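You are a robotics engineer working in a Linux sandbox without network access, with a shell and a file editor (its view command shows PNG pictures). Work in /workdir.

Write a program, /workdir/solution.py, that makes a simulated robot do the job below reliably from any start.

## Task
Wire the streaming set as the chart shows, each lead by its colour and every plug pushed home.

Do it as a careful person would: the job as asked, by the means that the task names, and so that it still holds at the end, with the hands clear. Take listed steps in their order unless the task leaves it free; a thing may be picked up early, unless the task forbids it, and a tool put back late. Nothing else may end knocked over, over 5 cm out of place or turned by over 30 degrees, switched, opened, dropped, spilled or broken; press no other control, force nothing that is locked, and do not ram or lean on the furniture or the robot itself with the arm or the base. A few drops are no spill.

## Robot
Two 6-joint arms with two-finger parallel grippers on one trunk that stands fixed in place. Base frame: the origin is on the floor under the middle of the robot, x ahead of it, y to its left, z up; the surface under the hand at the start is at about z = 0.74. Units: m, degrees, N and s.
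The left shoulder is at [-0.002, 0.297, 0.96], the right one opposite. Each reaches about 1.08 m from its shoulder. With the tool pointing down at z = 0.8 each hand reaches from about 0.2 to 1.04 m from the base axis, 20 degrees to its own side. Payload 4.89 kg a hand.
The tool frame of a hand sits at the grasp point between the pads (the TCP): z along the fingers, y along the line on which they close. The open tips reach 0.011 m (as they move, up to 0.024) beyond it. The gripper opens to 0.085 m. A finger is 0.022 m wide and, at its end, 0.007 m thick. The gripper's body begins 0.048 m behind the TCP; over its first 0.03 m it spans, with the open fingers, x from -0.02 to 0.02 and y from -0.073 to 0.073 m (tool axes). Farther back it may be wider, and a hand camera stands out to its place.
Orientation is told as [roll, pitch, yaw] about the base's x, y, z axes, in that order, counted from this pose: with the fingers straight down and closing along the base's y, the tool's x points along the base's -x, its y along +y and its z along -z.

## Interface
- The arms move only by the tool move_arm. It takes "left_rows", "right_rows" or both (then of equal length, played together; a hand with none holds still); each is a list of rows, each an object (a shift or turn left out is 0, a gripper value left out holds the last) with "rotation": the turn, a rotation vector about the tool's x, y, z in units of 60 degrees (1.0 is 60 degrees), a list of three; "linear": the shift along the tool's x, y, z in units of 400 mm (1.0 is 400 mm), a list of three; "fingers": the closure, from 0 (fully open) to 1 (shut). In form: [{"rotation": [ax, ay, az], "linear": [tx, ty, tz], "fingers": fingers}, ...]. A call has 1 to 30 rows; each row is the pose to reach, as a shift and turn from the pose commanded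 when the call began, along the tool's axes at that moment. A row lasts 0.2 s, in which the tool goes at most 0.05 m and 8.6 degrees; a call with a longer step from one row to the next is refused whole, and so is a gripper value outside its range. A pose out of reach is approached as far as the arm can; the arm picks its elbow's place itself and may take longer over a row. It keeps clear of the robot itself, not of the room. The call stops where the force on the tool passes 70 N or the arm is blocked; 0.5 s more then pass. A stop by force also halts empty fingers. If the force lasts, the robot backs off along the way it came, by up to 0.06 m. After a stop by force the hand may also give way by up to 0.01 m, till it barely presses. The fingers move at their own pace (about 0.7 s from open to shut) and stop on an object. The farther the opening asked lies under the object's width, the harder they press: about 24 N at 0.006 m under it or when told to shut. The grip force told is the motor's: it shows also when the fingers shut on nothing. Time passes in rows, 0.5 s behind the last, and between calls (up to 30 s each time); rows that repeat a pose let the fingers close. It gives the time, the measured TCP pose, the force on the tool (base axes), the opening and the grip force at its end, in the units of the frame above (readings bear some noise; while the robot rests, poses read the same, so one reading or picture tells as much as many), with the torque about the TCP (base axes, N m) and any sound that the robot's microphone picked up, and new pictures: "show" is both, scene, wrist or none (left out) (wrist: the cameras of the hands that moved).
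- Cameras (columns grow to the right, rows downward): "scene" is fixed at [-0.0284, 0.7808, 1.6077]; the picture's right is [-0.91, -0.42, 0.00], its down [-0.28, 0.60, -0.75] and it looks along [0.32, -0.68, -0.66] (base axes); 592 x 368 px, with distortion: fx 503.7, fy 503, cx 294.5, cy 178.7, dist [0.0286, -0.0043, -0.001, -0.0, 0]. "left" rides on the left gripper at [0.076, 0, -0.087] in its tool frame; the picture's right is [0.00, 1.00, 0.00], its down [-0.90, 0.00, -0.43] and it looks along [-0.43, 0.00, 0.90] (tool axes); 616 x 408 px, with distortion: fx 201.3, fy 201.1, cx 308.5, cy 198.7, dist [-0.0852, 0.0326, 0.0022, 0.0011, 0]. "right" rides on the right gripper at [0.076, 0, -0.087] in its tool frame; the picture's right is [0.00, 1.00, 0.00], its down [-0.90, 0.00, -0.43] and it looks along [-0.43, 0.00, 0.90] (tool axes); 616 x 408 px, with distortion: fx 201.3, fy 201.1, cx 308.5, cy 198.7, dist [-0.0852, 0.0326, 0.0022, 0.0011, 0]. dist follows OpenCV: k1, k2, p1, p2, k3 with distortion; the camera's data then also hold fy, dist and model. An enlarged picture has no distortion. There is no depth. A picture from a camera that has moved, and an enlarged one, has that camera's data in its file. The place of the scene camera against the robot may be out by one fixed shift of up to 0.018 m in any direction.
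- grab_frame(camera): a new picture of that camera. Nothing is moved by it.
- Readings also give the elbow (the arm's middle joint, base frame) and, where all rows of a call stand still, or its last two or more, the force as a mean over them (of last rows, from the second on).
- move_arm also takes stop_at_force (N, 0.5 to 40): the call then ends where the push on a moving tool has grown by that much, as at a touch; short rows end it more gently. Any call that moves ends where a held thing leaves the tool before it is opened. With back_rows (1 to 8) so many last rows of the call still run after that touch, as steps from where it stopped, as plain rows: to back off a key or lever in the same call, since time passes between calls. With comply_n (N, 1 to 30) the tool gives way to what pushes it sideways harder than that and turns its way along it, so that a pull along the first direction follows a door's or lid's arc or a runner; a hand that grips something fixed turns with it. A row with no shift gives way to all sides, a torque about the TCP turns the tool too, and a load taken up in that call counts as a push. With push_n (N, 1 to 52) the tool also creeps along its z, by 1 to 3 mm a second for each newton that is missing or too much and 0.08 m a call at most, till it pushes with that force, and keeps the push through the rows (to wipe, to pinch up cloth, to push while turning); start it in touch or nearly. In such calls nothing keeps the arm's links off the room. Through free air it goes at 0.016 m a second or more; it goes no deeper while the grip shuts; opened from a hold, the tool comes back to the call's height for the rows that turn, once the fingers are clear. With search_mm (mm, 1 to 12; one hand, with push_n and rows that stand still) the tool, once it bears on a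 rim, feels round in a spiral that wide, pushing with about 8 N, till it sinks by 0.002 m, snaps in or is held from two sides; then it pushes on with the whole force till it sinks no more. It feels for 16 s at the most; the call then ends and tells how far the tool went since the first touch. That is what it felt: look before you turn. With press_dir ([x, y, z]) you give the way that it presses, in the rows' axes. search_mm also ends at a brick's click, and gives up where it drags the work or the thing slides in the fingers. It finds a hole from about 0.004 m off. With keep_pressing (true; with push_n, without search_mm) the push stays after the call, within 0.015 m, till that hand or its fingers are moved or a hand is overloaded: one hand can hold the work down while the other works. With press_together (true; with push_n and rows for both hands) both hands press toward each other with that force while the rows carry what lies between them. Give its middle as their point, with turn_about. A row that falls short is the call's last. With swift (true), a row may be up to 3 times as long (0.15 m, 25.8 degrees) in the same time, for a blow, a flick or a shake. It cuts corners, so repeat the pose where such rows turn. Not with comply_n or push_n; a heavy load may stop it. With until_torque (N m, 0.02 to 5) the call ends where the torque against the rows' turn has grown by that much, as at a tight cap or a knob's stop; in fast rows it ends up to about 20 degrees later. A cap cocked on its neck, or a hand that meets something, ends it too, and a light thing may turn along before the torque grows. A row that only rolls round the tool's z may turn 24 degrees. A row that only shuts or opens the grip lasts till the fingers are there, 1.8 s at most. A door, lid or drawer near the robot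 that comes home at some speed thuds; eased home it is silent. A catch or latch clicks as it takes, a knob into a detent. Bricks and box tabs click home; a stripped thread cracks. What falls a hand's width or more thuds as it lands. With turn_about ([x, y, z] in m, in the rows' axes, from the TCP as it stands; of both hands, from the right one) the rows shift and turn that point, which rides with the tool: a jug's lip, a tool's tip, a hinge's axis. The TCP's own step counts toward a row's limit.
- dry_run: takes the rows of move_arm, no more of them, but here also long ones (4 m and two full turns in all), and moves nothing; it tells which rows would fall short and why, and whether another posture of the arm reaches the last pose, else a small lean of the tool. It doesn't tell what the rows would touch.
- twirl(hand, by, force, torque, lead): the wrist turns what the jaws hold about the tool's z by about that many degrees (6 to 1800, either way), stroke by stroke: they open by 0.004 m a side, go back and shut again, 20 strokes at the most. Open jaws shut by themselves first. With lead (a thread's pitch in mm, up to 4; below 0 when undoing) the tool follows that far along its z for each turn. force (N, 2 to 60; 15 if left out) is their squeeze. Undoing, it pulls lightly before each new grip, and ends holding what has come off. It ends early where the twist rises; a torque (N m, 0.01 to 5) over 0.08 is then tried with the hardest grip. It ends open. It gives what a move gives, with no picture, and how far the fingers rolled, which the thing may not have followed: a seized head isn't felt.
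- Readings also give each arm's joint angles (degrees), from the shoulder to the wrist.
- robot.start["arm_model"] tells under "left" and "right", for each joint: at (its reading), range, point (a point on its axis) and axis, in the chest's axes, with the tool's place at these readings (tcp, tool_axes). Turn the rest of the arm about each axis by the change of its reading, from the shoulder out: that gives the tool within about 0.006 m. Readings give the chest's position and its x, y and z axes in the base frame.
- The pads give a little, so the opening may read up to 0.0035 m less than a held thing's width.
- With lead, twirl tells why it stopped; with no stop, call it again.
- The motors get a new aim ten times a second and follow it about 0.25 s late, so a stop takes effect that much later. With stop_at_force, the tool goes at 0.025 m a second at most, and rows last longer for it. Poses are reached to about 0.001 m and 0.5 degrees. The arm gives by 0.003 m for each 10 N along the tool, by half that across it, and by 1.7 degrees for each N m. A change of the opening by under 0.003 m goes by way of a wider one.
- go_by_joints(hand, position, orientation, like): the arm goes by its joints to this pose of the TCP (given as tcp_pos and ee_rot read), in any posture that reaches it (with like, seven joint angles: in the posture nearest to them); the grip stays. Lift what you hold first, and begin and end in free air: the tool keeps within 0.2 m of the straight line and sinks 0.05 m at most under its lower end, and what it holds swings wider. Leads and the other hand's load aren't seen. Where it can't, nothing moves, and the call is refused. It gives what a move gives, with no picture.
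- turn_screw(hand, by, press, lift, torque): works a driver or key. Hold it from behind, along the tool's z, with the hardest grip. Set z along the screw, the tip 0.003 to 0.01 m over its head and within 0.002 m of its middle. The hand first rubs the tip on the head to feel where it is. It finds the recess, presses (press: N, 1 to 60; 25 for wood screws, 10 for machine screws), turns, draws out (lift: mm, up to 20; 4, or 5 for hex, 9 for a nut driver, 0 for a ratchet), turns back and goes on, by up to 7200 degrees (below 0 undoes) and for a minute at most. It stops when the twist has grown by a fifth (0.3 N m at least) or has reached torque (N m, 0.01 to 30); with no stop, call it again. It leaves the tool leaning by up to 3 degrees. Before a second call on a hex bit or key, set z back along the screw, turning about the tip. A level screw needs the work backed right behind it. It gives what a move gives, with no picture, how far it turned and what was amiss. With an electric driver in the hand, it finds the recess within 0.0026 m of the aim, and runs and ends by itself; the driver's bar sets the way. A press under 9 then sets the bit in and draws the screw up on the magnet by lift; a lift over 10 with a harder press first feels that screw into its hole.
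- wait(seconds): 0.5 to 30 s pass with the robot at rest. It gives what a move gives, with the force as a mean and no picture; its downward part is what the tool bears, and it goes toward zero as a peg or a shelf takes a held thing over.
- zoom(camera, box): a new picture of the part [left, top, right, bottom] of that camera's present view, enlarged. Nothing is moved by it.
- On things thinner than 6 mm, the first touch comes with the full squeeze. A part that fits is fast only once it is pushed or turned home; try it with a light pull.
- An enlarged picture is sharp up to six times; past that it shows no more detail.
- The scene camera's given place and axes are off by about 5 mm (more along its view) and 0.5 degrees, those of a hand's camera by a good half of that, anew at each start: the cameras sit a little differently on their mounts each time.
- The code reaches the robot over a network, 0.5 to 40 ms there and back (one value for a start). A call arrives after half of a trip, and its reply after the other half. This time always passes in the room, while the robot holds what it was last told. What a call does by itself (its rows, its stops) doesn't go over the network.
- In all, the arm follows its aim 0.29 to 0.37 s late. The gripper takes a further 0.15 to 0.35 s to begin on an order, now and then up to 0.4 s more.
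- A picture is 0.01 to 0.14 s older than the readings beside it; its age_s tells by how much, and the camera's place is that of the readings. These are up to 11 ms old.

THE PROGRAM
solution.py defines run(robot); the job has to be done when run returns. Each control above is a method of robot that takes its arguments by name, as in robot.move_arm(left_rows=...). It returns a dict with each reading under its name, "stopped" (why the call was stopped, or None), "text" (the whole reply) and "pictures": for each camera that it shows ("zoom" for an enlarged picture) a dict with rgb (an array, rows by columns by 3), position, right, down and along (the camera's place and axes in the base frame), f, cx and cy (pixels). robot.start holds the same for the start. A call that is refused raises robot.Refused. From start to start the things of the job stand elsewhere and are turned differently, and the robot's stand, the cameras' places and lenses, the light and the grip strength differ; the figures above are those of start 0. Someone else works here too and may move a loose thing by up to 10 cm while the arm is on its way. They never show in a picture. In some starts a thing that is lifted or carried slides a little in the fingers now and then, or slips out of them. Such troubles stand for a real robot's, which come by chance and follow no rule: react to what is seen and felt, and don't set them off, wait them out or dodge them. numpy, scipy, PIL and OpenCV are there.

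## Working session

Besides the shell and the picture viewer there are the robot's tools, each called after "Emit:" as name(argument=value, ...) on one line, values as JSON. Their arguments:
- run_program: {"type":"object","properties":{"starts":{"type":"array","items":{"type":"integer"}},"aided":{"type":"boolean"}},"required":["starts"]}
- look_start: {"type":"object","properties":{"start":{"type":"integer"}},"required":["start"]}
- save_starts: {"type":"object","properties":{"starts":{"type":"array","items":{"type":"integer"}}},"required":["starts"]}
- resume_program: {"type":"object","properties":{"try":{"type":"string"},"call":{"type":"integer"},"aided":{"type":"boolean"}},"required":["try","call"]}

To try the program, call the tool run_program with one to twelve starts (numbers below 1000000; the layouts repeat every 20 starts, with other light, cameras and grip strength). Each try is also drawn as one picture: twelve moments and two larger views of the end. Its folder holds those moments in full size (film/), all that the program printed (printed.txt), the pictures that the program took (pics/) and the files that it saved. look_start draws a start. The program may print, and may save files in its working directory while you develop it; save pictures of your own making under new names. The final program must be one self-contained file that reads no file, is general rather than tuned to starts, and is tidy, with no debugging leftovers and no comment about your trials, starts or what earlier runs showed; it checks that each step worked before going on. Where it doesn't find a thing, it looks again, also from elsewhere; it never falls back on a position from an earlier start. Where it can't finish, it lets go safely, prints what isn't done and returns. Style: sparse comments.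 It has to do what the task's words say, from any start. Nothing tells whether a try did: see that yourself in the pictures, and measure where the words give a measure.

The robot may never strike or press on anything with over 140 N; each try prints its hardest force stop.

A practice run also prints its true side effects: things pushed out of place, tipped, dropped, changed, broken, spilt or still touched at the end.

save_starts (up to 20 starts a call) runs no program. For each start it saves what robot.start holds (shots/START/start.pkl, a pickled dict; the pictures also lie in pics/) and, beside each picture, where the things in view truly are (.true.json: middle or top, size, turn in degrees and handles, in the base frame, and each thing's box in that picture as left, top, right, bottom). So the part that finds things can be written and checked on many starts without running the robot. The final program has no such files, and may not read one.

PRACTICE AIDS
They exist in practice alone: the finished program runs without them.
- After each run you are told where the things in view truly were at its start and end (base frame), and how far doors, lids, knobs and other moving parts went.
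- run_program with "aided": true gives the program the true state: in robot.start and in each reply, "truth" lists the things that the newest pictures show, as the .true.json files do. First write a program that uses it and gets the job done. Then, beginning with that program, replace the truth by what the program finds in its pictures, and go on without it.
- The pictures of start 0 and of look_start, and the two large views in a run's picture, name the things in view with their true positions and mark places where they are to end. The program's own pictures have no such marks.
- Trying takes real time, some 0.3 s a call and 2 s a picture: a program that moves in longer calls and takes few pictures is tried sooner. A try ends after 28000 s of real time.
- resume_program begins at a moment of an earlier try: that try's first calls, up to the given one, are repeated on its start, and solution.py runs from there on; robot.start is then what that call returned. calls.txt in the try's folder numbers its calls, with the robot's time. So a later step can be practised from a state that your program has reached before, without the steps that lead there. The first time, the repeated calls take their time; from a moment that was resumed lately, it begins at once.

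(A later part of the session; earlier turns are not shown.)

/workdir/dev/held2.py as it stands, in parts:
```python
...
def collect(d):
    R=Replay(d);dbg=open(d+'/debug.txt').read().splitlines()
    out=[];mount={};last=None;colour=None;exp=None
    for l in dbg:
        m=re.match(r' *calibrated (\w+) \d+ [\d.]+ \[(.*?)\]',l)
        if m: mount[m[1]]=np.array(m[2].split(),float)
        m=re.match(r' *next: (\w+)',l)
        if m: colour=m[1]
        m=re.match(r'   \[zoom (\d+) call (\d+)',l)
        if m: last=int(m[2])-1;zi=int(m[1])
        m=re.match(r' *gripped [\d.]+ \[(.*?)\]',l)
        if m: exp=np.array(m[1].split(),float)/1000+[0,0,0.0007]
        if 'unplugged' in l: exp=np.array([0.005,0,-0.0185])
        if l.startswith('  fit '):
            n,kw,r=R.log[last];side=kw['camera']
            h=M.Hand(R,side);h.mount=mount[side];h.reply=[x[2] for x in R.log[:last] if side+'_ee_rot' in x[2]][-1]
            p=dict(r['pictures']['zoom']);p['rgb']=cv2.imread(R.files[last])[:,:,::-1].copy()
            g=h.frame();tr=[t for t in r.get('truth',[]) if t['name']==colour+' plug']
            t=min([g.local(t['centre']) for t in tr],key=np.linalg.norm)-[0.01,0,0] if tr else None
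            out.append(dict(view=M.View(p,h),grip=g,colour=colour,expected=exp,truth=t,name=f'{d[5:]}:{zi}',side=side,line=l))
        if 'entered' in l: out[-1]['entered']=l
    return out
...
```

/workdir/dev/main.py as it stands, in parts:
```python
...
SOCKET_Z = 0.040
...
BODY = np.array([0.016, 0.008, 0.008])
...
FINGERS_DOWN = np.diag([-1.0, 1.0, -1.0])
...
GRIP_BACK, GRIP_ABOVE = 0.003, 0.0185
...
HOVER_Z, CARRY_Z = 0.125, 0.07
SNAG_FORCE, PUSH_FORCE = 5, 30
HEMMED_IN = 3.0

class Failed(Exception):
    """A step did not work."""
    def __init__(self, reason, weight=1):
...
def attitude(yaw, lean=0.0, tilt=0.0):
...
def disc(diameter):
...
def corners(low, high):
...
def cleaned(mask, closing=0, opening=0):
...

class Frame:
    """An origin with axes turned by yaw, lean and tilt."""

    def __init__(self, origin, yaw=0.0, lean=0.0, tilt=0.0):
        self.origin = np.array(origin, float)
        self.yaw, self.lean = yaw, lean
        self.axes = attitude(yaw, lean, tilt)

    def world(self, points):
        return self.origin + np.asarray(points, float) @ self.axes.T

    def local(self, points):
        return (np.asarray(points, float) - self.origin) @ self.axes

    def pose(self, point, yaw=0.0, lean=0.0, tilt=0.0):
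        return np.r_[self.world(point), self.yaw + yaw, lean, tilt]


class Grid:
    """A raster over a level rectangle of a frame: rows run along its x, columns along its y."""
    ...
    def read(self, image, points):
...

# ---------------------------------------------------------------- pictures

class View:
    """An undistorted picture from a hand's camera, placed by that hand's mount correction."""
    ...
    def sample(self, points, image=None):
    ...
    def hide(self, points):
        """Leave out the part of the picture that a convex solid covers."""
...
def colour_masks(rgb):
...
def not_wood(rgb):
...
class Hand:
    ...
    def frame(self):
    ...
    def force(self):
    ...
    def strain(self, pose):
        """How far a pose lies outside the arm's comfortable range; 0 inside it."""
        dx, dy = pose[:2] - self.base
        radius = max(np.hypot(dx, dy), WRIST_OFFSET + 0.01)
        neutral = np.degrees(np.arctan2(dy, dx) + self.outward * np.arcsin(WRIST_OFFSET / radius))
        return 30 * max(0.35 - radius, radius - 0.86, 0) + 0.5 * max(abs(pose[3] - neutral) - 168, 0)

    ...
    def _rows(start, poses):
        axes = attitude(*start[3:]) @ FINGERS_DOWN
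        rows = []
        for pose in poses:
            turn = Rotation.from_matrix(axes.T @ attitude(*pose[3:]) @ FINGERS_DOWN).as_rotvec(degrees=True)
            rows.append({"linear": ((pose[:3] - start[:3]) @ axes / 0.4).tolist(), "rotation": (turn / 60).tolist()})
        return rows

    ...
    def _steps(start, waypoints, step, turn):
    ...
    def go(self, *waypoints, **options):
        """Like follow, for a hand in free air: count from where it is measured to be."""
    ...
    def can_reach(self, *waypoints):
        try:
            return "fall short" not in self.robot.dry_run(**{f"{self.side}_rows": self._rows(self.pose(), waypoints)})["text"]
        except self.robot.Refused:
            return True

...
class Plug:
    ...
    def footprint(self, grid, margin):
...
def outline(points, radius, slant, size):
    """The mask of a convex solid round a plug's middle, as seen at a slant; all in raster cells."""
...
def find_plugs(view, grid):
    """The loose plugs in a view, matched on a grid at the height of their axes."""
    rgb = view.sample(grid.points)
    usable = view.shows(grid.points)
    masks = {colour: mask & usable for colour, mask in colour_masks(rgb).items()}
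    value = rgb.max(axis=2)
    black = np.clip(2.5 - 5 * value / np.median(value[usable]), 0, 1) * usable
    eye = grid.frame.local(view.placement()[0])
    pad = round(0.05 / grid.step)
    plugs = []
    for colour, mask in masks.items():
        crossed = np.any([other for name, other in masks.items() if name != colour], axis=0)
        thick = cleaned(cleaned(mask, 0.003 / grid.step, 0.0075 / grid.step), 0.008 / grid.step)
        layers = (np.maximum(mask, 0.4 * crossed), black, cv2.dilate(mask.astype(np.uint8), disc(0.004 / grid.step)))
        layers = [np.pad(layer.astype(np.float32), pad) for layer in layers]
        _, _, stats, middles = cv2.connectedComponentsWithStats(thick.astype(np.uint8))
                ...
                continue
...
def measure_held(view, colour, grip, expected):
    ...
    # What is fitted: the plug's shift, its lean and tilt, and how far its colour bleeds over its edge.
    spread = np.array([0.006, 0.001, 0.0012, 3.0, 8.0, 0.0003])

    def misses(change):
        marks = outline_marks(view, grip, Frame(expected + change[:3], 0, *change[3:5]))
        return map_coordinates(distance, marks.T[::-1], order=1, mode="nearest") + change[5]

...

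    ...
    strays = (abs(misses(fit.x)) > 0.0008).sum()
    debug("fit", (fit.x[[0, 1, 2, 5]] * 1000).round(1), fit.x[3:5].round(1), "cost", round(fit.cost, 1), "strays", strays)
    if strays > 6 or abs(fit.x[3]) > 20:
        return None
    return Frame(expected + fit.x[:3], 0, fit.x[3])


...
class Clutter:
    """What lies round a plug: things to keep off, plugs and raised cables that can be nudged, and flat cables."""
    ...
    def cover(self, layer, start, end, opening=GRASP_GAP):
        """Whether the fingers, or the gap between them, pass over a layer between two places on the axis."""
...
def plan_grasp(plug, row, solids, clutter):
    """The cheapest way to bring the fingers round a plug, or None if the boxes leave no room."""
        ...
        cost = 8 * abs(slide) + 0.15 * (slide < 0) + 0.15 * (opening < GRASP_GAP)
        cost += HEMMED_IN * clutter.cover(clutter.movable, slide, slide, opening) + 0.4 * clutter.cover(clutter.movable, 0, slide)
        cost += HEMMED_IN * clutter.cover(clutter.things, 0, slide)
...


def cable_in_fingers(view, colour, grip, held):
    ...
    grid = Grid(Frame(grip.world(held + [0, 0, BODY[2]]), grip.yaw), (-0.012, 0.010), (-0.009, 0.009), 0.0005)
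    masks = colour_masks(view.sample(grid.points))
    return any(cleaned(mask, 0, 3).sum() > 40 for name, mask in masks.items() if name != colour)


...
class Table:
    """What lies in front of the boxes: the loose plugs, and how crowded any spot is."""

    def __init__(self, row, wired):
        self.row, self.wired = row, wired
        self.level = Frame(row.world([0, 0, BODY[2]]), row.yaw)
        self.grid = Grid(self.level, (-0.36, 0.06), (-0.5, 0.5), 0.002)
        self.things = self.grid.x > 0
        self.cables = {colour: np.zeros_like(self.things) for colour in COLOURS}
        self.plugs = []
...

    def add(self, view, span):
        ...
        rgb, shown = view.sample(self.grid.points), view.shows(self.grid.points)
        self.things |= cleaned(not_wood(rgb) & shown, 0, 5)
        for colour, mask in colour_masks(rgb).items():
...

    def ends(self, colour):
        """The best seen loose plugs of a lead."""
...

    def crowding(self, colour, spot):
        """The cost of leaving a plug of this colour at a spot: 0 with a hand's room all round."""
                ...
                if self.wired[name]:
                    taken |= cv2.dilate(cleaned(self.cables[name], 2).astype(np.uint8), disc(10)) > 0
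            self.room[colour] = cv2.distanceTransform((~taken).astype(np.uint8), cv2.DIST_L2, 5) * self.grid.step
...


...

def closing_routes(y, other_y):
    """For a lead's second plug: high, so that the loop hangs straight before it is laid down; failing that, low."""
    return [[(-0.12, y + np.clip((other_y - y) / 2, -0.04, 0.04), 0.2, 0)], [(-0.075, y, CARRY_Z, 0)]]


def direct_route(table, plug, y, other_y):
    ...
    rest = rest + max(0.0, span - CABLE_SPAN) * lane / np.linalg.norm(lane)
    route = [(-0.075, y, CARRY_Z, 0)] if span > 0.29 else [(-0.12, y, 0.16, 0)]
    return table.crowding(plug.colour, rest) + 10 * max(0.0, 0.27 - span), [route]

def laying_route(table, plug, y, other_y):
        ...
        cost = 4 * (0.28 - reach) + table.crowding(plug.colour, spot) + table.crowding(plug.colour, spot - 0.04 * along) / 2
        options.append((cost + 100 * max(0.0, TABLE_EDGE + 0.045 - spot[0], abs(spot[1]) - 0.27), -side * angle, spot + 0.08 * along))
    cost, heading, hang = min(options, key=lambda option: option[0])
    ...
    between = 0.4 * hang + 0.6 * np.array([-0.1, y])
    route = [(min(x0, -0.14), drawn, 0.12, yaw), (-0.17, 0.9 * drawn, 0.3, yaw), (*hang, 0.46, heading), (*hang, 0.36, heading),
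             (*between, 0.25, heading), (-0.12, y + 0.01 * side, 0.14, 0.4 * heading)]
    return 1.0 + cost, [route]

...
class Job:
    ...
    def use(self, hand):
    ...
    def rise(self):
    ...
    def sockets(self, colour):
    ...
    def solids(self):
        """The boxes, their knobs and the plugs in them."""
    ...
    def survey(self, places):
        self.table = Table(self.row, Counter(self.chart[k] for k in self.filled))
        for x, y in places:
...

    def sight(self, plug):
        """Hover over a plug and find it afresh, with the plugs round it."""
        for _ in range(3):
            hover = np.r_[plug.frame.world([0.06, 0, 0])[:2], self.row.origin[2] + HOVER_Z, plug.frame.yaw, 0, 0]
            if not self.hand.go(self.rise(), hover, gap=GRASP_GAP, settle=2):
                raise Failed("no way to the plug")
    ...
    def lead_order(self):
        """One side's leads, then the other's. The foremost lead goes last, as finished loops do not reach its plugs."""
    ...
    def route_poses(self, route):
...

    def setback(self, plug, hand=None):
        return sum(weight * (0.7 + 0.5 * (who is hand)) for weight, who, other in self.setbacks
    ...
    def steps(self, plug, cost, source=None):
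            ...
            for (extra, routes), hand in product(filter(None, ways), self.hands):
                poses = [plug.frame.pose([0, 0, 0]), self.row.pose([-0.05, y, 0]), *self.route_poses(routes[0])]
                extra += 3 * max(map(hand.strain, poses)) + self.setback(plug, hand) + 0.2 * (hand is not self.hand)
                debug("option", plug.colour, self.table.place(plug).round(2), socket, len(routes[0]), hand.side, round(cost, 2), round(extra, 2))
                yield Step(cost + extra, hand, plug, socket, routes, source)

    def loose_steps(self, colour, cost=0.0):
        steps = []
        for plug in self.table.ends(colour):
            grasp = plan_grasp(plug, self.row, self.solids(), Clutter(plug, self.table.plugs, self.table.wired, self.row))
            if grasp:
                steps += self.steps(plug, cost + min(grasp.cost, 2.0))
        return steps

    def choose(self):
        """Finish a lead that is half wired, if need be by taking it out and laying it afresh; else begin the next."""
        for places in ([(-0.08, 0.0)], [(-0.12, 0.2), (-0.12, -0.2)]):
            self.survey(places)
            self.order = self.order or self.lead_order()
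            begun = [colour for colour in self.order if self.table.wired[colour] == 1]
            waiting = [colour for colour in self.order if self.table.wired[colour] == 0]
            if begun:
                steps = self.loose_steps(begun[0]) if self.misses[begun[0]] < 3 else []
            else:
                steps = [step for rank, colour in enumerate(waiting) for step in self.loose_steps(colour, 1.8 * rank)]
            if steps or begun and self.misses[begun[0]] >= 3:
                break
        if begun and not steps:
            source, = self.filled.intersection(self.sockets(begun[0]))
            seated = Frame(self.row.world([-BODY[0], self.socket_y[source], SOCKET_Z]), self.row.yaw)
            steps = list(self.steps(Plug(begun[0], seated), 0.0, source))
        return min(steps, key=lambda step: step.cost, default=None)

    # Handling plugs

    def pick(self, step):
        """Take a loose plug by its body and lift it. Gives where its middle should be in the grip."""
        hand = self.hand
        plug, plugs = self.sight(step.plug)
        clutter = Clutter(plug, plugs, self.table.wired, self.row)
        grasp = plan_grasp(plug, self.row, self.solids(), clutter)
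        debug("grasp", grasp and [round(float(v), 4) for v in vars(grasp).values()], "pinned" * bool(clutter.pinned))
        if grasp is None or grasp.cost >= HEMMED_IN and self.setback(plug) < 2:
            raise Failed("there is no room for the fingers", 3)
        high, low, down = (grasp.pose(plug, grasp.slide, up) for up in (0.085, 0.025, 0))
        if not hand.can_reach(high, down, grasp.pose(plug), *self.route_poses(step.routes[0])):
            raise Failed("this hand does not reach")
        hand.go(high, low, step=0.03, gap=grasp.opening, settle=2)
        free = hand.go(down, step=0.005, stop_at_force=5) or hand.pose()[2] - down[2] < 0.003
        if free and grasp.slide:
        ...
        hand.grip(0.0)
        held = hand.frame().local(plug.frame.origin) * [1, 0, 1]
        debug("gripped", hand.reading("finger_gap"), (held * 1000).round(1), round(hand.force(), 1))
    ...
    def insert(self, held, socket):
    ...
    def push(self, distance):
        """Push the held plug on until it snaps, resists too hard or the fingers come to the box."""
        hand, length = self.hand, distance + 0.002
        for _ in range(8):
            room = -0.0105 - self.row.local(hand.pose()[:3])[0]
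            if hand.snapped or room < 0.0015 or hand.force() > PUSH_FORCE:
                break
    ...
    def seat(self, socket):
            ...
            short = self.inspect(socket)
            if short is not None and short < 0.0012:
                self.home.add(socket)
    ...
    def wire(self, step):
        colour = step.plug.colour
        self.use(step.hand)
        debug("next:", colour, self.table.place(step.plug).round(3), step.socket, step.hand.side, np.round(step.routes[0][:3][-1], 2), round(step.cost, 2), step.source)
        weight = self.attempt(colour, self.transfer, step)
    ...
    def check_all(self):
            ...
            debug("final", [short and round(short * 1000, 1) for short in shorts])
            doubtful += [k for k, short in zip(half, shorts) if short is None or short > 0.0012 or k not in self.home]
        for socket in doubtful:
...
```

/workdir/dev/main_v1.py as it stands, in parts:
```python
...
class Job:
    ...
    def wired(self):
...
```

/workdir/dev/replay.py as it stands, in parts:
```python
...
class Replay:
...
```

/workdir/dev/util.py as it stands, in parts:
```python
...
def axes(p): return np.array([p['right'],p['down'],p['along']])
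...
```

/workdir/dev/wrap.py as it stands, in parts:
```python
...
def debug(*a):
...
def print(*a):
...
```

```bash
cd /workdir && python3 - <<'E'
s=open('dev/main.py').read()
def rep(a,b,n=1):
    global s
    assert s.count(a)==n,(a,s.count(a))
    s=s.replace(a,b)
rep("SNAG_FORCE, PUSH_FORCE = 5, 30\n","SNAG_FORCE, SEATED_FORCE, PUSH_FORCE = 5, 19, 30\nHOME_TOLERANCE = 0.0015\n")
# held fit
rep('''mode="nearest") + change[5]''','''mode="nearest") + 0.0003 * np.tanh(change[5])''')
rep("3.0, 8.0, 0.0003])","3.0, 8.0, 1.0])")
rep("fit.x[[0, 1, 2, 5]]","fit.x[:3]")
rep("held = hand.frame().local(plug.frame.origin) * [1, 0, 1]","held = hand.frame().local(plug.frame.origin) * [1, 0, 1] + [0, 0, 0.0007]")
rep('''    masks = colour_masks(view.sample(grid.points))
    return any(cleaned(mask, 0, 3).sum() > 40 for name, mask in masks.items() if name != colour)''',
'''    rgb = view.sample(grid.points)
    return any(cleaned(mask & (rgb.max(axis=2) > 55), 0, 3).sum() > 40 for name, mask in colour_masks(rgb).items() if name != colour)''')
# reach
rep('''        return 30 * max(0.35 - radius, radius - 0.86, 0) + 0.5 * max(abs(pose[3] - neutral) - 168, 0)''',
'''        to_other_arm = np.linalg.norm(pose[:2] - self.base * [1, -1])
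        return 30 * max(0.35 - radius, radius - 0.86, 0.27 - to_other_arm, 0) + 0.5 * max(abs(pose[3] - neutral) - 168, 0)''')
rep('''        rows = []
        for pose in poses:
            turn = Rotation.from_matrix(axes.T @ attitude(*pose[3:]) @ FINGERS_DOWN).as_rotvec(degrees=True)
''','''        rows, turn = [], np.zeros(3)
        for pose in poses:
            short = Rotation.from_matrix(axes.T @ attitude(*pose[3:]) @ FINGERS_DOWN).as_rotvec(degrees=True)
            turn = min(short, short - 360 * short / max(np.linalg.norm(short), 1e-9), key=lambda way: np.linalg.norm(way - turn))
''')
rep('''        try:
            return "fall short" not in self.robot.dry_run(**{f"{self.side}_rows": self._rows(self.pose(), waypoints)})["text"]
''','''        rows = self._rows(self.pose(), self._steps(self.pose(), waypoints, 1.0, 90))
        try:
            return "fall short" not in self.robot.dry_run(**{f"{self.side}_rows": rows})["text"]
''')
rep("0.4 * clutter.cover(clutter.movable, 0, slide)","1.2 * clutter.cover(clutter.movable, 0, slide)")
# table
rep('''    def __init__(self, row, wired):
        self.row, self.wired = row, wired
        self.level = Frame(row.world([0, 0, BODY[2]]), row.yaw)
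        self.grid = Grid(self.level, (-0.36, 0.06), (-0.5, 0.5), 0.002)
        self.things = self.grid.x > 0
''','''    def __init__(self, row, wired, arm_bases):
        self.row, self.wired = row, wired
        self.level = Frame(row.world([0, 0, BODY[2]]), row.yaw)
        self.grid = Grid(self.level, (-0.36, 0.06), (-0.5, 0.5), 0.001)
        self.things = self.grid.x > 0
        for base in arm_bases:
            self.things |= np.linalg.norm(self.grid.points[..., :2] - base, axis=-1) < 0.24
''')
rep("self.things |= cleaned(not_wood(rgb) & shown, 0, 5)","self.things |= cleaned(not_wood(rgb) & shown, 0, 10)")
rep("cv2.dilate(cleaned(self.cables[name], 2).astype(np.uint8), disc(10)) > 0","grown(cleaned(self.cables[name], 4), 20)")
rep('''class Frame:
    """An origin''','''def grown(mask, diameter):
    return cv2.dilate(mask.astype(np.uint8), disc(diameter)) > 0


class Frame:
    """An origin''')
rep("cv2.dilate(mask.astype(np.uint8), disc(0.004 / grid.step)))","grown(mask, 0.004 / grid.step))")
rep('''    def crowding(self, colour, spot):''','''    def lies_under(self, colour, others):
        """Whether another of these leads runs through a break in this lead's outline."""
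        mask = np.any([self.cables[colour]] + [plug.footprint(self.grid, 0.001) for plug in self.ends(colour)], axis=0)
        _, labels, stats, _ = cv2.connectedComponentsWithStats(mask.astype(np.uint8))
        pieces = [k for k in range(1, len(stats)) if stats[k, cv2.CC_STAT_AREA] > 40]
        breaks = sum(grown(labels == k, 12).astype(int) for k in pieces) > 1
        return any((breaks & self.cables[other]).sum() > 8 for other in others if other != colour)

    def crowding(self, colour, spot):''')
# lay
rep("TABLE_EDGE + 0.045 - spot[0]","TABLE_EDGE + 0.07 - spot[0]")
rep('''    route = [(min(x0, -0.14), drawn, 0.12, yaw), (-0.17, 0.9 * drawn, 0.3, yaw), (*hang, 0.46, heading), (*hang, 0.36, heading),
             (*between, 0.25, heading), (-0.12, y + 0.01 * side, 0.14, 0.4 * heading)]
    return 1.0 + cost, [route]''','''    inward = 0.065 * max(0.0, np.cos(np.radians(yaw)))
    route = [(min(x0, inward - 0.14), drawn, 0.12, yaw), (inward - 0.16, 0.9 * drawn, 0.3, yaw), (*hang, 0.46, heading),
             (*hang, 0.36, heading), (*between, 0.25, heading), (-0.12, y + 0.01 * side, 0.14, 0.4 * heading)]
    return 1.0 + cost, [route, low_route(y)]''')
rep('''def closing_routes(y, other_y):''','''def low_route(y):
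    return [(-0.075, y, CARRY_Z, 0)]


def closing_routes(y, other_y):''')
rep("0.2, 0)], [(-0.075, y, CARRY_Z, 0)]]","0.2, 0)], low_route(y)]")
rep('''    route = [(-0.075, y, CARRY_Z, 0)] if span > 0.29 else [(-0.12, y, 0.16, 0)]
    return table.crowding(plug.colour, rest) + 10 * max(0.0, 0.27 - span), [route]''','''    routes = [[(-0.12, y, 0.16, 0)]] * bool(span < 0.29) + [low_route(y)]
    return table.crowding(plug.colour, rest) + 10 * max(0.0, 0.27 - span), routes''')
rep("self.table = Table(self.row, Counter(self.chart[k] for k in self.filled))","self.table = Table(self.row, Counter(self.chart[k] for k in self.filled), [hand.base for hand in self.hands])")
# hover, reach gate
rep('''    def sight(self, plug):''','''    def hover(self, plug):
        return np.r_[plug.frame.world([0.06, 0, 0])[:2], self.row.origin[2] + HOVER_Z, plug.frame.yaw, 0, 0]

    def sight(self, plug):''')
rep('''            hover = np.r_[plug.frame.world([0.06, 0, 0])[:2], self.row.origin[2] + HOVER_Z, plug.frame.yaw, 0, 0]
            if not self.hand.go(self.rise(), hover, gap''','''            if not self.hand.go(self.rise(), self.hover(plug), gap''')
rep('''    def setback(self, plug, hand=None):''','''    def key_poses(self, plug, socket, route):
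        ready = self.row.pose([-0.05, self.socket_y[socket], SOCKET_Z + GRIP_ABOVE])
        return [self.hover(plug), plug.frame.pose([0, 0, GRIP_ABOVE]), *self.route_poses(route), ready]

    def setback(self, plug, hand=None):''')
rep('''                poses = [plug.frame.pose([0, 0, 0]), self.row.pose([-0.05, y, 0]), *self.route_poses(routes[0])]
                extra += 3 * max(map(hand.strain, poses)) + self.setback(plug, hand) + 0.2 * (hand is not self.hand)
''','''                strain = max(map(hand.strain, self.key_poses(plug, socket, routes[0])))
                extra += 3 * strain + self.setback(plug, hand) + 0.2 * (hand is not self.hand)
''')
old=s[s.index("    def loose_steps(self"):s.index("    # Handling plugs")]
new='''    def loose_steps(self, colour, cost=0.0):
        steps = []
        for plug in self.table.ends(colour):
            clutter = Clutter(plug, self.table.plugs, self.table.wired, self.row)
            grasp = plan_grasp(plug, self.row, self.solids(), clutter)
            if grasp:
                steps += self.steps(plug, cost + min(grasp.cost, 2.0) + clutter.pinned)
        return steps

    def best(self, steps):
        """The cheapest step that its hand can reach."""
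        for step in sorted(steps, key=lambda step: step.cost)[:8]:
            self.use(step.hand)
            if step.hand.can_reach(self.rise(), *self.key_poses(step.plug, step.socket, step.routes[0])):
                return step
        return None

    def choose(self):
        """Finish a lead that is half wired, if need be by taking it out and laying it afresh; else begin the next."""
        for places in ([(-0.08, 0.0)], [(-0.12, 0.2), (-0.12, -0.2)]):
            self.survey(places)
            self.order = self.order or self.lead_order()
            begun, waiting = ([colour for colour in self.order if self.table.wired[colour] == count] for count in (1, 0))
            if begun and self.misses[begun[0]] >= 3:
                break
            costs = {colour: 1.8 * rank + 6 * self.table.lies_under(colour, waiting) for rank, colour in enumerate(waiting)}
            debug("order", costs)
            step = self.best([step for colour in begun[:1] or waiting for step in self.loose_steps(colour, costs.get(colour, 0))])
            if step:
                return step
        if not begun:
            return None
        source, = self.filled.intersection(self.sockets(begun[0]))
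        seated = Frame(self.row.world([-BODY[0], self.socket_y[source], SOCKET_Z]), self.row.yaw)
        return self.best(self.steps(Plug(begun[0], seated), 0.0, source))

'''
rep(old,new)
rep('''        if not hand.can_reach(high, down, grasp.pose(plug), *self.route_poses(step.routes[0])):
            raise Failed("this hand does not reach")
        hand.go(high, low, step=0.03, gap=grasp.opening, settle=2)
''','''        if not hand.go(high, low, step=0.03, gap=grasp.opening, settle=2):
            raise Failed("no way to the plug")
''')
rep('''        colour = step.plug.colour
        self.use(step.hand)
''','''        colour = step.plug.colour
''')
rep('''        """Push the held plug on until it snaps, resists too hard or the fingers come to the box."""
        hand, length = self.hand, distance + 0.002''','''        """Push the held plug on until it has snapped in and bears on the socket, or can go no farther."""
        hand, length = self.hand, distance + 0.004''')
rep("if hand.snapped or room < 0.0015 or hand.force() > PUSH_FORCE:","if room < 0.0015 or hand.force() > (SEATED_FORCE if hand.snapped else PUSH_FORCE):")
rep("short < 0.0012:","short < HOME_TOLERANCE:")
rep("short > 0.0012 or","short > HOME_TOLERANCE or")
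open('dev/main.py','w').write(s)
E
cat > dev/tcross.py <<'E'
import sys;sys.path.insert(0,'dev')
from held2 import *
from collections import Counter
for d in sys.argv[1:]:
    R=Replay(d);dbg=open(d+'/debug.txt').read()
    head=dbg[:dbg.index('next:')]
    calls=[int(x)-1 for x in re.findall(r'\[zoom \d+ call (\d+)',head)][-2:]
    side=R.log[calls[0]][1]['camera']
    m=re.search(r'calibrated %s \d+ ([\d.]+) \[(.*?)\] \[(.*?)\] ([-\d.]+) \[(.*?)\]'%side,dbg)
    h=M.Hand(R,side);h.mount=np.array(m[2].split(),float);row=M.Frame(np.array(m[3].split(),float),float(m[4]))
    T=M.Table(row,Counter(),[h.base])
    for c,span in zip(calls,((-0.46,0.04),(-0.04,0.46))):
        p=dict(R.log[c][2]['pictures']['zoom']);p['rgb']=cv2.imread(R.files[c])[:,:,::-1].copy()
        v=M.View(p,h);v.hide(row.world(M.corners((0,-0.263,0),(0.09,0.263,0.076))));T.add(v,span)
    print(d,[(c,o) for c in M.COLOURS for o in M.COLOURS if T.lies_under(c,[o])],[ (cv2.connectedComponentsWithStats(T.cables[c].astype(np.uint8))[2][1:,4]>40).sum().item() for c in M.COLOURS])
E
python3 dev/tcross.py runs/012_* runs/013_*; python3 dev/held2.py runs/012_* runs/013_* | grep "None\|^\["
```

```text
runs/012_start12 [] [5, 5, 7, 5]
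runs/012_start18 [] [5, 5, 7, 5]
runs/013_start1 [('red', 'blue')] [6, 6, 7, 4]
runs/013_start10 [('green', 'yellow')] [5, 6, 7, 4]
runs/013_start13 [] [5, 5, 7, 5]
runs/013_start3 [] [5, 5, 6, 5]
runs/013_start7 [] [5, 5, 7, 4]
runs/013_start8 [] [5, 6, 7, 6]
013_start13:34 l y true-exp [-0.1  0.3 -0.2] err None None [ 5.2  1.  -5. ] [6.  6.8] cost 17.4 strays 8 None
[-0.3, 0.2, 0.14] [0.78, 0.7, 0.98] [2.2 1.7 2.6]
[0.2, 0.03, -0.14] [0.79, 0.4, 0.5] [2.4 1.7 1.4]
```

```bash
cd /workdir && cat >> dev/tcross.py <<'E'
    im=np.zeros(T.things.shape+(3,),np.uint8)
    for c,k in zip(M.COLOURS,((0,0,255),(0,255,0),(255,80,0),(0,255,255))): im[T.cables[c]]=k
    IM=globals().setdefault('IM',[]);IM.append(im[80:350,130:880])
cv2.imwrite('v/a.png',np.vstack([np.hstack(IM[i:i+2]) for i in range(0,len(IM),2)]))
E
python3 dev/tcross.py runs/013_start1 runs/013_start10 runs/013_start8 runs/013_start7 runs/013_start13 runs/013_start3
```

```text
runs/013_start1 [('red', 'blue')] [6, 6, 7, 4]
runs/013_start10 [('green', 'yellow')] [5, 6, 7, 4]
runs/013_start8 [] [5, 6, 7, 6]
runs/013_start7 [] [5, 5, 7, 4]
runs/013_start13 [] [5, 5, 7, 5]
runs/013_start3 [] [5, 5, 6, 5]
```

View /workdir/v/a.png

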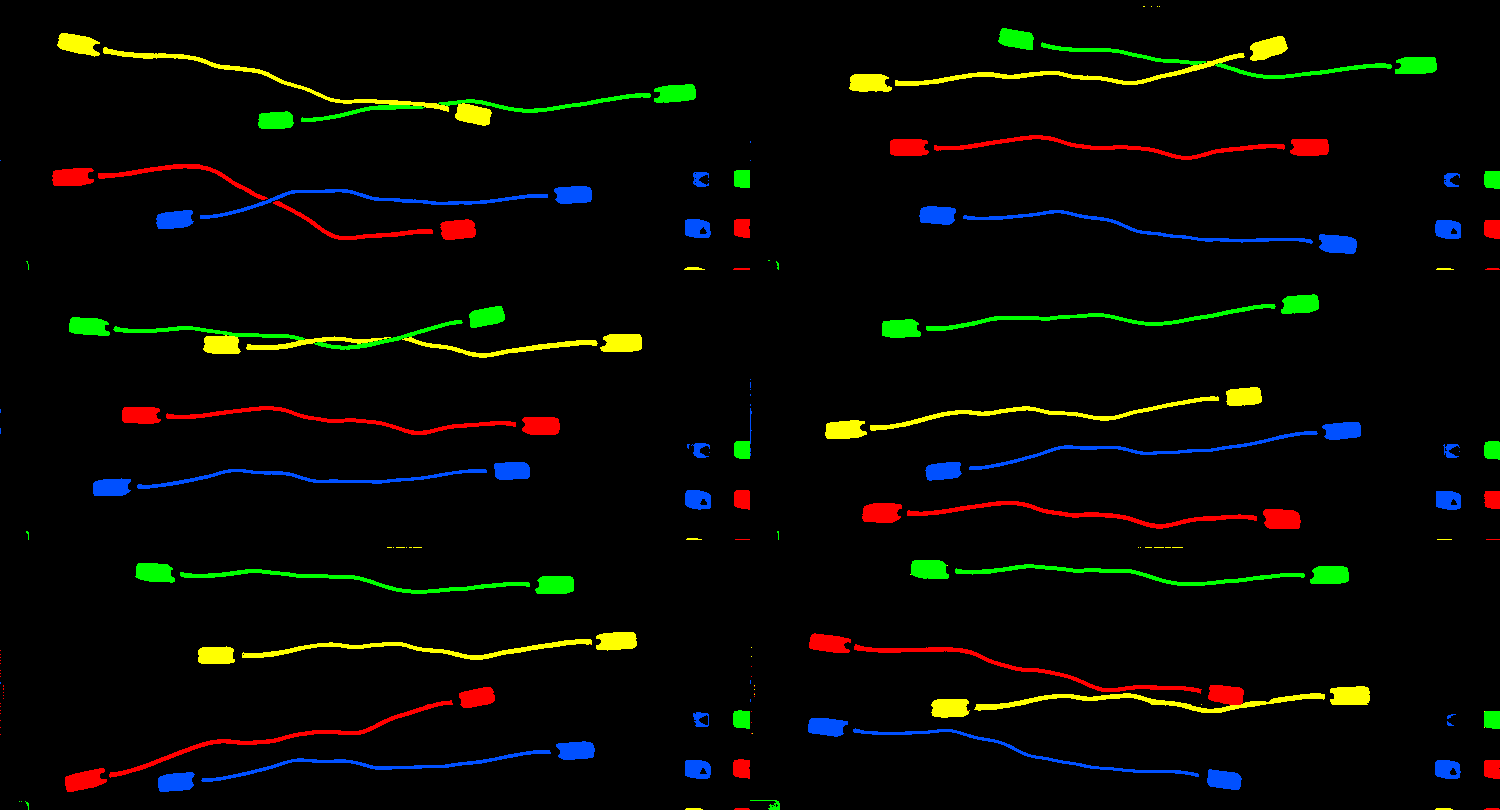

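```bash
cd /workdir && sed -i 's/grown(labels == k, 12)/grown(labels == k, 26)/' dev/main.py && python3 dev/tcross.py runs/012_* runs/013_* && cat dev/main.py dev/wrap.py > solution.py && python3 -m pyflakes solution.py
```

```text
runs/012_start12 [] [5, 5, 7, 5]
runs/012_start18 [] [5, 5, 7, 5]
runs/013_start1 [('red', 'blue'), ('green', 'yellow')] [6, 6, 7, 4]
runs/013_start10 [('green', 'yellow')] [5, 6, 7, 4]
runs/013_start13 [] [5, 5, 7, 5]
runs/013_start3 [] [5, 5, 6, 5]
runs/013_start7 [] [5, 5, 7, 4]
runs/013_start8 [('green', 'yellow'), ('yellow', 'green')] [5, 6, 7, 6]
python3.13: No module named pyflakes
```

Emit:
run_program(starts=[8,13,0,2,4,5])

```text
start 8: the program ran to its end; ended at 674 s after 309 calls; force stops 0; side effects: none; picture: runs/014_start8/film.png
truly, at the start (base frame, m): red lead middle [0.34, -0.144, 0.743]; red plug middle [0.345, 0.065, 0.748], turned 117.0 degrees; red plug middle [0.335, -0.353, 0.748], turned 105.0 degrees; green lead middle [0.254, -0.196, 0.744]; green plug middle [0.235, 0.01, 0.748], turned 101.0 degrees; green plug middle [0.246, -0.405, 0.748], turned 21.0 degrees; blue lead middle [0.398, -0.173, 0.743]; blue plug middle [0.39, 0.036, 0.748], turned 98.0 degrees; blue plug middle [0.408, -0.382, 0.748], turned 124.0 degrees; yellow lead middle [0.264, -0.063, 0.744]; yellow plug middle [0.263, 0.145, 0.748], turned 108.0 degrees; yellow plug middle [0.265, -0.273, 0.748], turned 89.0 degrees; keycap box middle [0.495, -0.485, 0.748], turned -90.0 degrees; blue mailer left lid wing middle [0.498, -0.6, 0.741], turned to 0.0 degrees (shut 90.0, open 0.0); blue mailer left back ear middle [0.419, -0.591, 0.741], turned to 0.0 degrees (shut 90.0, open 0.0); blue mailer left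 inner wall middle [0.341, -0.518, 0.741], turned to -0.0 degrees (shut 90.0, open 0.0)
truly, at the end (base frame, m): red lead middle [0.361, 0.007, 0.757]; red plug middle [0.464, 0.113, 0.78], turned -172.0 degrees; red plug middle [0.464, -0.092, 0.78], turned -165.0 degrees; green lead middle [0.351, -0.012, 0.774]; green plug middle [0.464, -0.046, 0.78], turned -97.0 degrees; green plug middle [0.464, 0.033, 0.78], turned -110.0 degrees; blue lead middle [0.351, -0.236, 0.759]; blue plug middle [0.464, -0.184, 0.78], turned -98.0 degrees; blue plug middle [0.464, -0.263, 0.78], turned -58.0 degrees; yellow lead middle [0.359, -0.245, 0.764]; yellow plug middle [0.464, -0.343, 0.78], turned -105.0 degrees; yellow plug middle [0.464, -0.138, 0.78], turned -90.0 degrees
truly, parts that move: blue mailer left lid wing turns from 90 (shut) to 0 (open) degrees: 0 at the start, 0 to 0 on the way, 0 at the end; blue mailer left back ear turns from 90 (shut) to 0 (open) degrees: 0 at the start, 0 to 0 on the way, 0 at the end; blue mailer left inner wall turns from 90 (shut) to 0 (open) degrees: -0 at the start, -0 to -0 on the way, -0 at the end; blue mailer left wall top turns from 90 (shut) to 0 (open) degrees: -0 at the start, -0 to -0 on the way, -0 at the end; blue mailer left outer wall turns from 90 (shut) to 0 (open) degrees: -0 at the start, -0 to -0 on the way, -0 at the end
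yellow plug: another lead is between the fingers
yellow plug: another lead is between the fingers
all plugs are home

start 13: the program ran to its end; ended at 558 s after 268 calls; force stops 0; side effects: none; picture: runs/014_start13/film.png
truly, at the start (base frame, m): red lead middle [0.388, -0.154, 0.743]; red plug middle [0.345, 0.051, 0.748], turned 130.0 degrees; red plug middle [0.431, -0.358, 0.748], turned 119.0 degrees; green lead middle [0.229, -0.08, 0.743]; green plug middle [0.236, 0.129, 0.748], turned 98.0 degrees; green plug middle [0.222, -0.289, 0.748], turned 105.0 degrees; blue lead middle [0.415, -0.059, 0.743]; blue plug middle [0.399, 0.149, 0.748], turned 100.0 degrees; blue plug middle [0.432, -0.267, 0.748], turned 126.0 degrees; yellow lead middle [0.298, -0.019, 0.743]; yellow plug middle [0.291, 0.19, 0.748], turned 97.0 degrees; yellow plug middle [0.306, -0.227, 0.748], turned 119.0 degrees; silver knob middle [0.525, 0.29, 0.748], turned -90.0 degrees; keycap box middle [0.495, -0.435, 0.748], turned -90.0 degrees; yellow keycap middle [0.47, 0.265, 0.746], turned -90.0 degrees; leaflet middle [0.694, 0.45, 0.873], turned -90.0 degrees
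truly, at the end (base frame, m): red lead middle [0.366, 0.045, 0.757]; red plug middle [0.464, 0.163, 0.78], turned -157.0 degrees; red plug middle [0.464, -0.042, 0.78], turned 25.0 degrees; green lead middle [0.349, 0.04, 0.76]; green plug middle [0.464, 0.083, 0.78], turned 28.0 degrees; green plug middle [0.464, 0.004, 0.78], turned -142.0 degrees; blue lead middle [0.378, -0.122, 0.769]; blue plug middle [0.464, -0.134, 0.78], turned 97.0 degrees; blue plug middle [0.464, -0.213, 0.78], turned -89.0 degrees; yellow lead middle [0.386, -0.15, 0.769]; yellow plug middle [0.464, -0.088, 0.78], turned 21.0 degrees; yellow plug middle [0.464, -0.293, 0.78], turned 94.0 degrees
truly, parts that move: blue mailer left inner wall turns from 90 (shut) to 0 (open) degrees: -0 at the start, -0 to -0 on the way, -0 at the end; blue mailer left wall top turns from 90 (shut) to 0 (open) degrees: -0 at the start, -0 to -0 on the way, -0 at the end; blue mailer left back ear turns from 90 (shut) to 0 (open) degrees: 0 at the start, 0 to 0 on the way, 0 at the end; blue mailer left outer wall turns from 90 (shut) to 0 (open) degrees: -0 at the start, -0 to -0 on the way, -0 at the end
all plugs are home

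start 0: the program ran to its end; ended at 509 s after 237 calls; force stops 0; side effects: none; picture: runs/014_start0/film.png
truly, at the start (base frame, m): red lead middle [0.441, -0.207, 0.743]; red plug middle [0.481, -0.002, 0.748], turned 110.0 degrees; red plug middle [0.398, -0.411, 0.748], turned 94.0 degrees; green lead middle [0.308, -0.009, 0.743]; green plug middle [0.326, 0.198, 0.748], turned 95.0 degrees; green plug middle [0.263, -0.213, 0.748], turned 103.0 degrees; blue lead middle [0.421, -0.111, 0.744]; blue plug middle [0.387, 0.096, 0.748], turned 132.0 degrees; blue plug middle [0.453, -0.317, 0.748], turned 96.0 degrees; yellow lead middle [0.329, -0.142, 0.743]; yellow plug middle [0.343, 0.066, 0.748], turned 81.0 degrees; yellow plug middle [0.312, -0.35, 0.748], turned 125.0 degrees; keycap box middle [0.545, -0.485, 0.748], turned -90.0 degrees; blue mailer left lid wing middle [0.548, -0.6, 0.741], turned to 0.0 degrees (shut 90.0, open 0.0); blue mailer left back ear middle [0.469, -0.591, 0.741], turned to 0.0 degrees (shut 90.0, open 0.0); blue mailer left inner wall middle [0.391, -0.518, 0.741], turned to -0.0 degrees (shut 90.0, open 0.0)
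truly, at the end (base frame, m): red lead middle [0.411, 0.006, 0.757]; red plug middle [0.514, 0.113, 0.78], turned -90.0 degrees; red plug middle [0.514, -0.092, 0.78], turned 93.0 degrees; green lead middle [0.399, -0.014, 0.761]; green plug middle [0.514, 0.033, 0.78], turned -54.0 degrees; green plug middle [0.514, -0.046, 0.78], turned 54.0 degrees; blue lead middle [0.4, -0.232, 0.759]; blue plug middle [0.514, -0.184, 0.78], turned -25.0 degrees; blue plug middle [0.514, -0.263, 0.78], turned -75.0 degrees; yellow lead middle [0.409, -0.246, 0.763]; yellow plug middle [0.514, -0.343, 0.78], turned 138.0 degrees; yellow plug middle [0.514, -0.138, 0.78], turned -69.0 degrees
truly, parts that move: blue mailer left lid wing turns from 90 (shut) to 0 (open) degrees: 0 at the start, 0 to 0 on the way, 0 at the end; blue mailer left back ear turns from 90 (shut) to 0 (open) degrees: 0 at the start, 0 to 0 on the way, 0 at the end; blue mailer left inner wall turns from 90 (shut) to 0 (open) degrees: -0 at the start, -0 to -0 on the way, -0 at the end; blue mailer left wall top turns from 90 (shut) to 0 (open) degrees: -0 at the start, -0 to -0 on the way, -0 at the end; blue mailer left outer wall turns from 90 (shut) to 0 (open) degrees: -0 at the start, -0 to -0 on the way, -0 at the end; blue mailer left front ear turns from 90 (shut) to 0 (open) degrees: -0 at the start, -0 to -0 on the way, -0 at the end
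all plugs are home

start 2: the program ran to its end; ended at 439 s after 223 calls; force stops 0; side effects: none; picture: runs/014_start2/film.png
truly, at the start (base frame, m): red lead middle [0.432, -0.026, 0.743]; red plug middle [0.434, 0.183, 0.748], turned 118.0 degrees; red plug middle [0.43, -0.235, 0.748], turned 106.0 degrees; green lead middle [0.354, -0.042, 0.743]; green plug middle [0.355, 0.167, 0.748], turned 100.0 degrees; green plug middle [0.352, -0.251, 0.748], turned 106.0 degrees; blue lead middle [0.469, 0.082, 0.743]; blue plug middle [0.474, 0.291, 0.748], turned 94.0 degrees; blue plug middle [0.464, -0.127, 0.748], turned 120.0 degrees; yellow lead middle [0.393, -0.04, 0.743]; yellow plug middle [0.394, 0.169, 0.748], turned 95.0 degrees; yellow plug middle [0.393, -0.249, 0.748], turned 117.0 degrees; yellow keycap middle [0.57, 0.365, 0.746], turned -90.0 degrees; silver knob middle [0.625, 0.39, 0.748], turned -90.0 degrees; blue keycap middle [0.52, 0.365, 0.746], turned -90.0 degrees; red keycap middle [0.57, 0.415, 0.746], turned -90.0 degrees
truly, at the end (base frame, m): red lead middle [0.461, 0.152, 0.76]; red plug middle [0.564, 0.058, 0.78], turned 132.0 degrees; red plug middle [0.564, 0.263, 0.78], turned -90.0 degrees; green lead middle [0.448, 0.138, 0.761]; green plug middle [0.564, 0.183, 0.78], turned -64.0 degrees; green plug middle [0.564, 0.104, 0.78], turned -138.0 degrees; blue lead middle [0.449, -0.072, 0.759]; blue plug middle [0.564, -0.034, 0.78], turned -82.0 degrees; blue plug middle [0.564, -0.113, 0.78], turned 77.0 degrees; yellow lead middle [0.459, -0.096, 0.764]; yellow plug middle [0.564, 0.012, 0.78], turned -170.0 degrees; yellow plug middle [0.564, -0.193, 0.78], turned 66.0 degrees
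truly, parts that move: blue mailer left inner wall turns from 90 (shut) to 0 (open) degrees: -0 at the start, -0 to -0 on the way, -0 at the end; blue mailer left wall top turns from 90 (shut) to 0 (open) degrees: -0 at the start, -0 to -0 on the way, -0 at the end; blue mailer left back ear turns from 90 (shut) to 0 (open) degrees: 0 at the start, 0 to 0 on the way, 0 at the end; blue mailer left outer wall turns from 90 (shut) to 0 (open) degrees: -0 at the start, -0 to -0 on the way, -0 at the end; blue mailer left front ear turns from 90 (shut) to 0 (open) degrees: -0 at the start, -0 to -0 on the way, -0 at the end
all plugs are home

start 4: the program ran to its end; ended at 466 s after 229 calls; force stops 0; side effects: none; picture: runs/014_start4/film.png
truly, at the start (base frame, m): red lead middle [0.354, -0.116, 0.743]; red plug middle [0.332, 0.091, 0.748], turned 124.0 degrees; red plug middle [0.377, -0.324, 0.748], turned 113.0 degrees; green lead middle [0.273, 0.086, 0.743]; green plug middle [0.291, 0.294, 0.748], turned 97.0 degrees; green plug middle [0.257, -0.122, 0.748], turned 105.0 degrees; blue lead middle [0.366, 0.034, 0.743]; blue plug middle [0.344, 0.241, 0.748], turned 102.0 degrees; blue plug middle [0.388, -0.174, 0.748], turned 128.0 degrees; yellow lead middle [0.274, -0.119, 0.743]; yellow plug middle [0.282, 0.089, 0.748], turned 98.0 degrees; yellow plug middle [0.265, -0.328, 0.748], turned 114.0 degrees; keycap box middle [0.495, -0.385, 0.748], turned -90.0 degrees; silver knob middle [0.525, 0.34, 0.748], turned -90.0 degrees; yellow keycap middle [0.47, 0.315, 0.746], turned -90.0 degrees; blue keycap middle [0.42, 0.315, 0.746], turned -90.0 degrees
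truly, at the end (base frame, m): red lead middle [0.359, 0.107, 0.762]; red plug middle [0.464, 0.213, 0.78], turned -79.0 degrees; red plug middle [0.464, 0.008, 0.78], turned 76.0 degrees; green lead middle [0.349, 0.081, 0.76]; green plug middle [0.464, 0.133, 0.78], turned 130.0 degrees; green plug middle [0.464, 0.054, 0.78], turned -42.0 degrees; blue lead middle [0.356, -0.141, 0.763]; blue plug middle [0.464, -0.084, 0.78], turned 22.0 degrees; blue plug middle [0.464, -0.163, 0.78], turned -90.0 degrees; yellow lead middle [0.358, -0.145, 0.762]; yellow plug middle [0.464, -0.038, 0.78], turned -175.0 degrees; yellow plug middle [0.464, -0.243, 0.78], turned -5.0 degrees
truly, parts that move: blue mailer left inner wall turns from 90 (shut) to 0 (open) degrees: -0 at the start, -0 to -0 on the way, -0 at the end; blue mailer left wall top turns from 90 (shut) to 0 (open) degrees: -0 at the start, -0 to -0 on the way, -0 at the end; blue mailer left back ear turns from 90 (shut) to 0 (open) degrees: 0 at the start, 0 to 0 on the way, 0 at the end; blue mailer left outer wall turns from 90 (shut) to 0 (open) degrees: -0 at the start, -0 to -0 on the way, -0 at the end; blue mailer left front ear turns from 90 (shut) to 0 (open) degrees: -0 at the start, -0 to -0 on the way, -0 at the end
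all plugs are home

start 5: the program ran to its end; ended at 500 s after 232 calls; force stops 0; side effects: none; picture: runs/014_start5/film.png
truly, at the start (base frame, m): red lead middle [0.395, 0.048, 0.743]; red plug middle [0.398, 0.257, 0.748], turned 117.0 degrees; red plug middle [0.391, -0.161, 0.748], turned 106.0 degrees; green lead middle [0.293, 0.074, 0.743]; green plug middle [0.293, 0.283, 0.748], turned 100.0 degrees; green plug middle [0.293, -0.135, 0.748], turned 107.0 degrees; blue lead middle [0.439, 0.059, 0.743]; blue plug middle [0.45, 0.267, 0.748], turned 93.0 degrees; blue plug middle [0.429, -0.15, 0.748], turned 119.0 degrees; yellow lead middle [0.466, -0.041, 0.743]; yellow plug middle [0.462, 0.168, 0.748], turned 97.0 degrees; yellow plug middle [0.471, -0.25, 0.748], turned 119.0 degrees; keycap box middle [0.545, -0.335, 0.748], turned -90.0 degrees; silver knob middle [0.575, 0.39, 0.748], turned -90.0 degrees; leaflet middle [0.744, 0.55, 0.873], turned -90.0 degrees; blue mailer left inner wall middle [0.391, -0.368, 0.741], turned to -0.0 degrees (shut 90.0, open 0.0)
truly, at the end (base frame, m): red lead middle [0.411, 0.156, 0.757]; red plug middle [0.514, 0.263, 0.78], turned 119.0 degrees; red plug middle [0.514, 0.058, 0.78], turned -21.0 degrees; green lead middle [0.399, 0.135, 0.761]; green plug middle [0.514, 0.183, 0.78], turned 96.0 degrees; green plug middle [0.514, 0.104, 0.78], turned 129.0 degrees; blue lead middle [0.4, -0.079, 0.759]; blue plug middle [0.514, -0.034, 0.78], turned -106.0 degrees; blue plug middle [0.514, -0.113, 0.78], turned 76.0 degrees; yellow lead middle [0.411, -0.088, 0.759]; yellow plug middle [0.514, 0.012, 0.78], turned 128.0 degrees; yellow plug middle [0.514,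 -0.193, 0.78], turned -88.0 degrees
truly, parts that move: blue mailer left inner wall turns from 90 (shut) to 0 (open) degrees: -0 at the start, -0 to -0 on the way, -0 at the end; blue mailer left wall top turns from 90 (shut) to 0 (open) degrees: -0 at the start, -0 to -0 on the way, -0 at the end; blue mailer left back ear turns from 90 (shut) to 0 (open) degrees: 0 at the start, 0 to 0 on the way, 0 at the end; blue mailer left outer wall turns from 90 (shut) to 0 (open) degrees: -0 at the start, -0 to -0 on the way, -0 at the end; blue mailer left front ear turns from 90 (shut) to 0 (open) degrees: -0 at the start, -0 to -0 on the way, -0 at the end
all plugs are home
```

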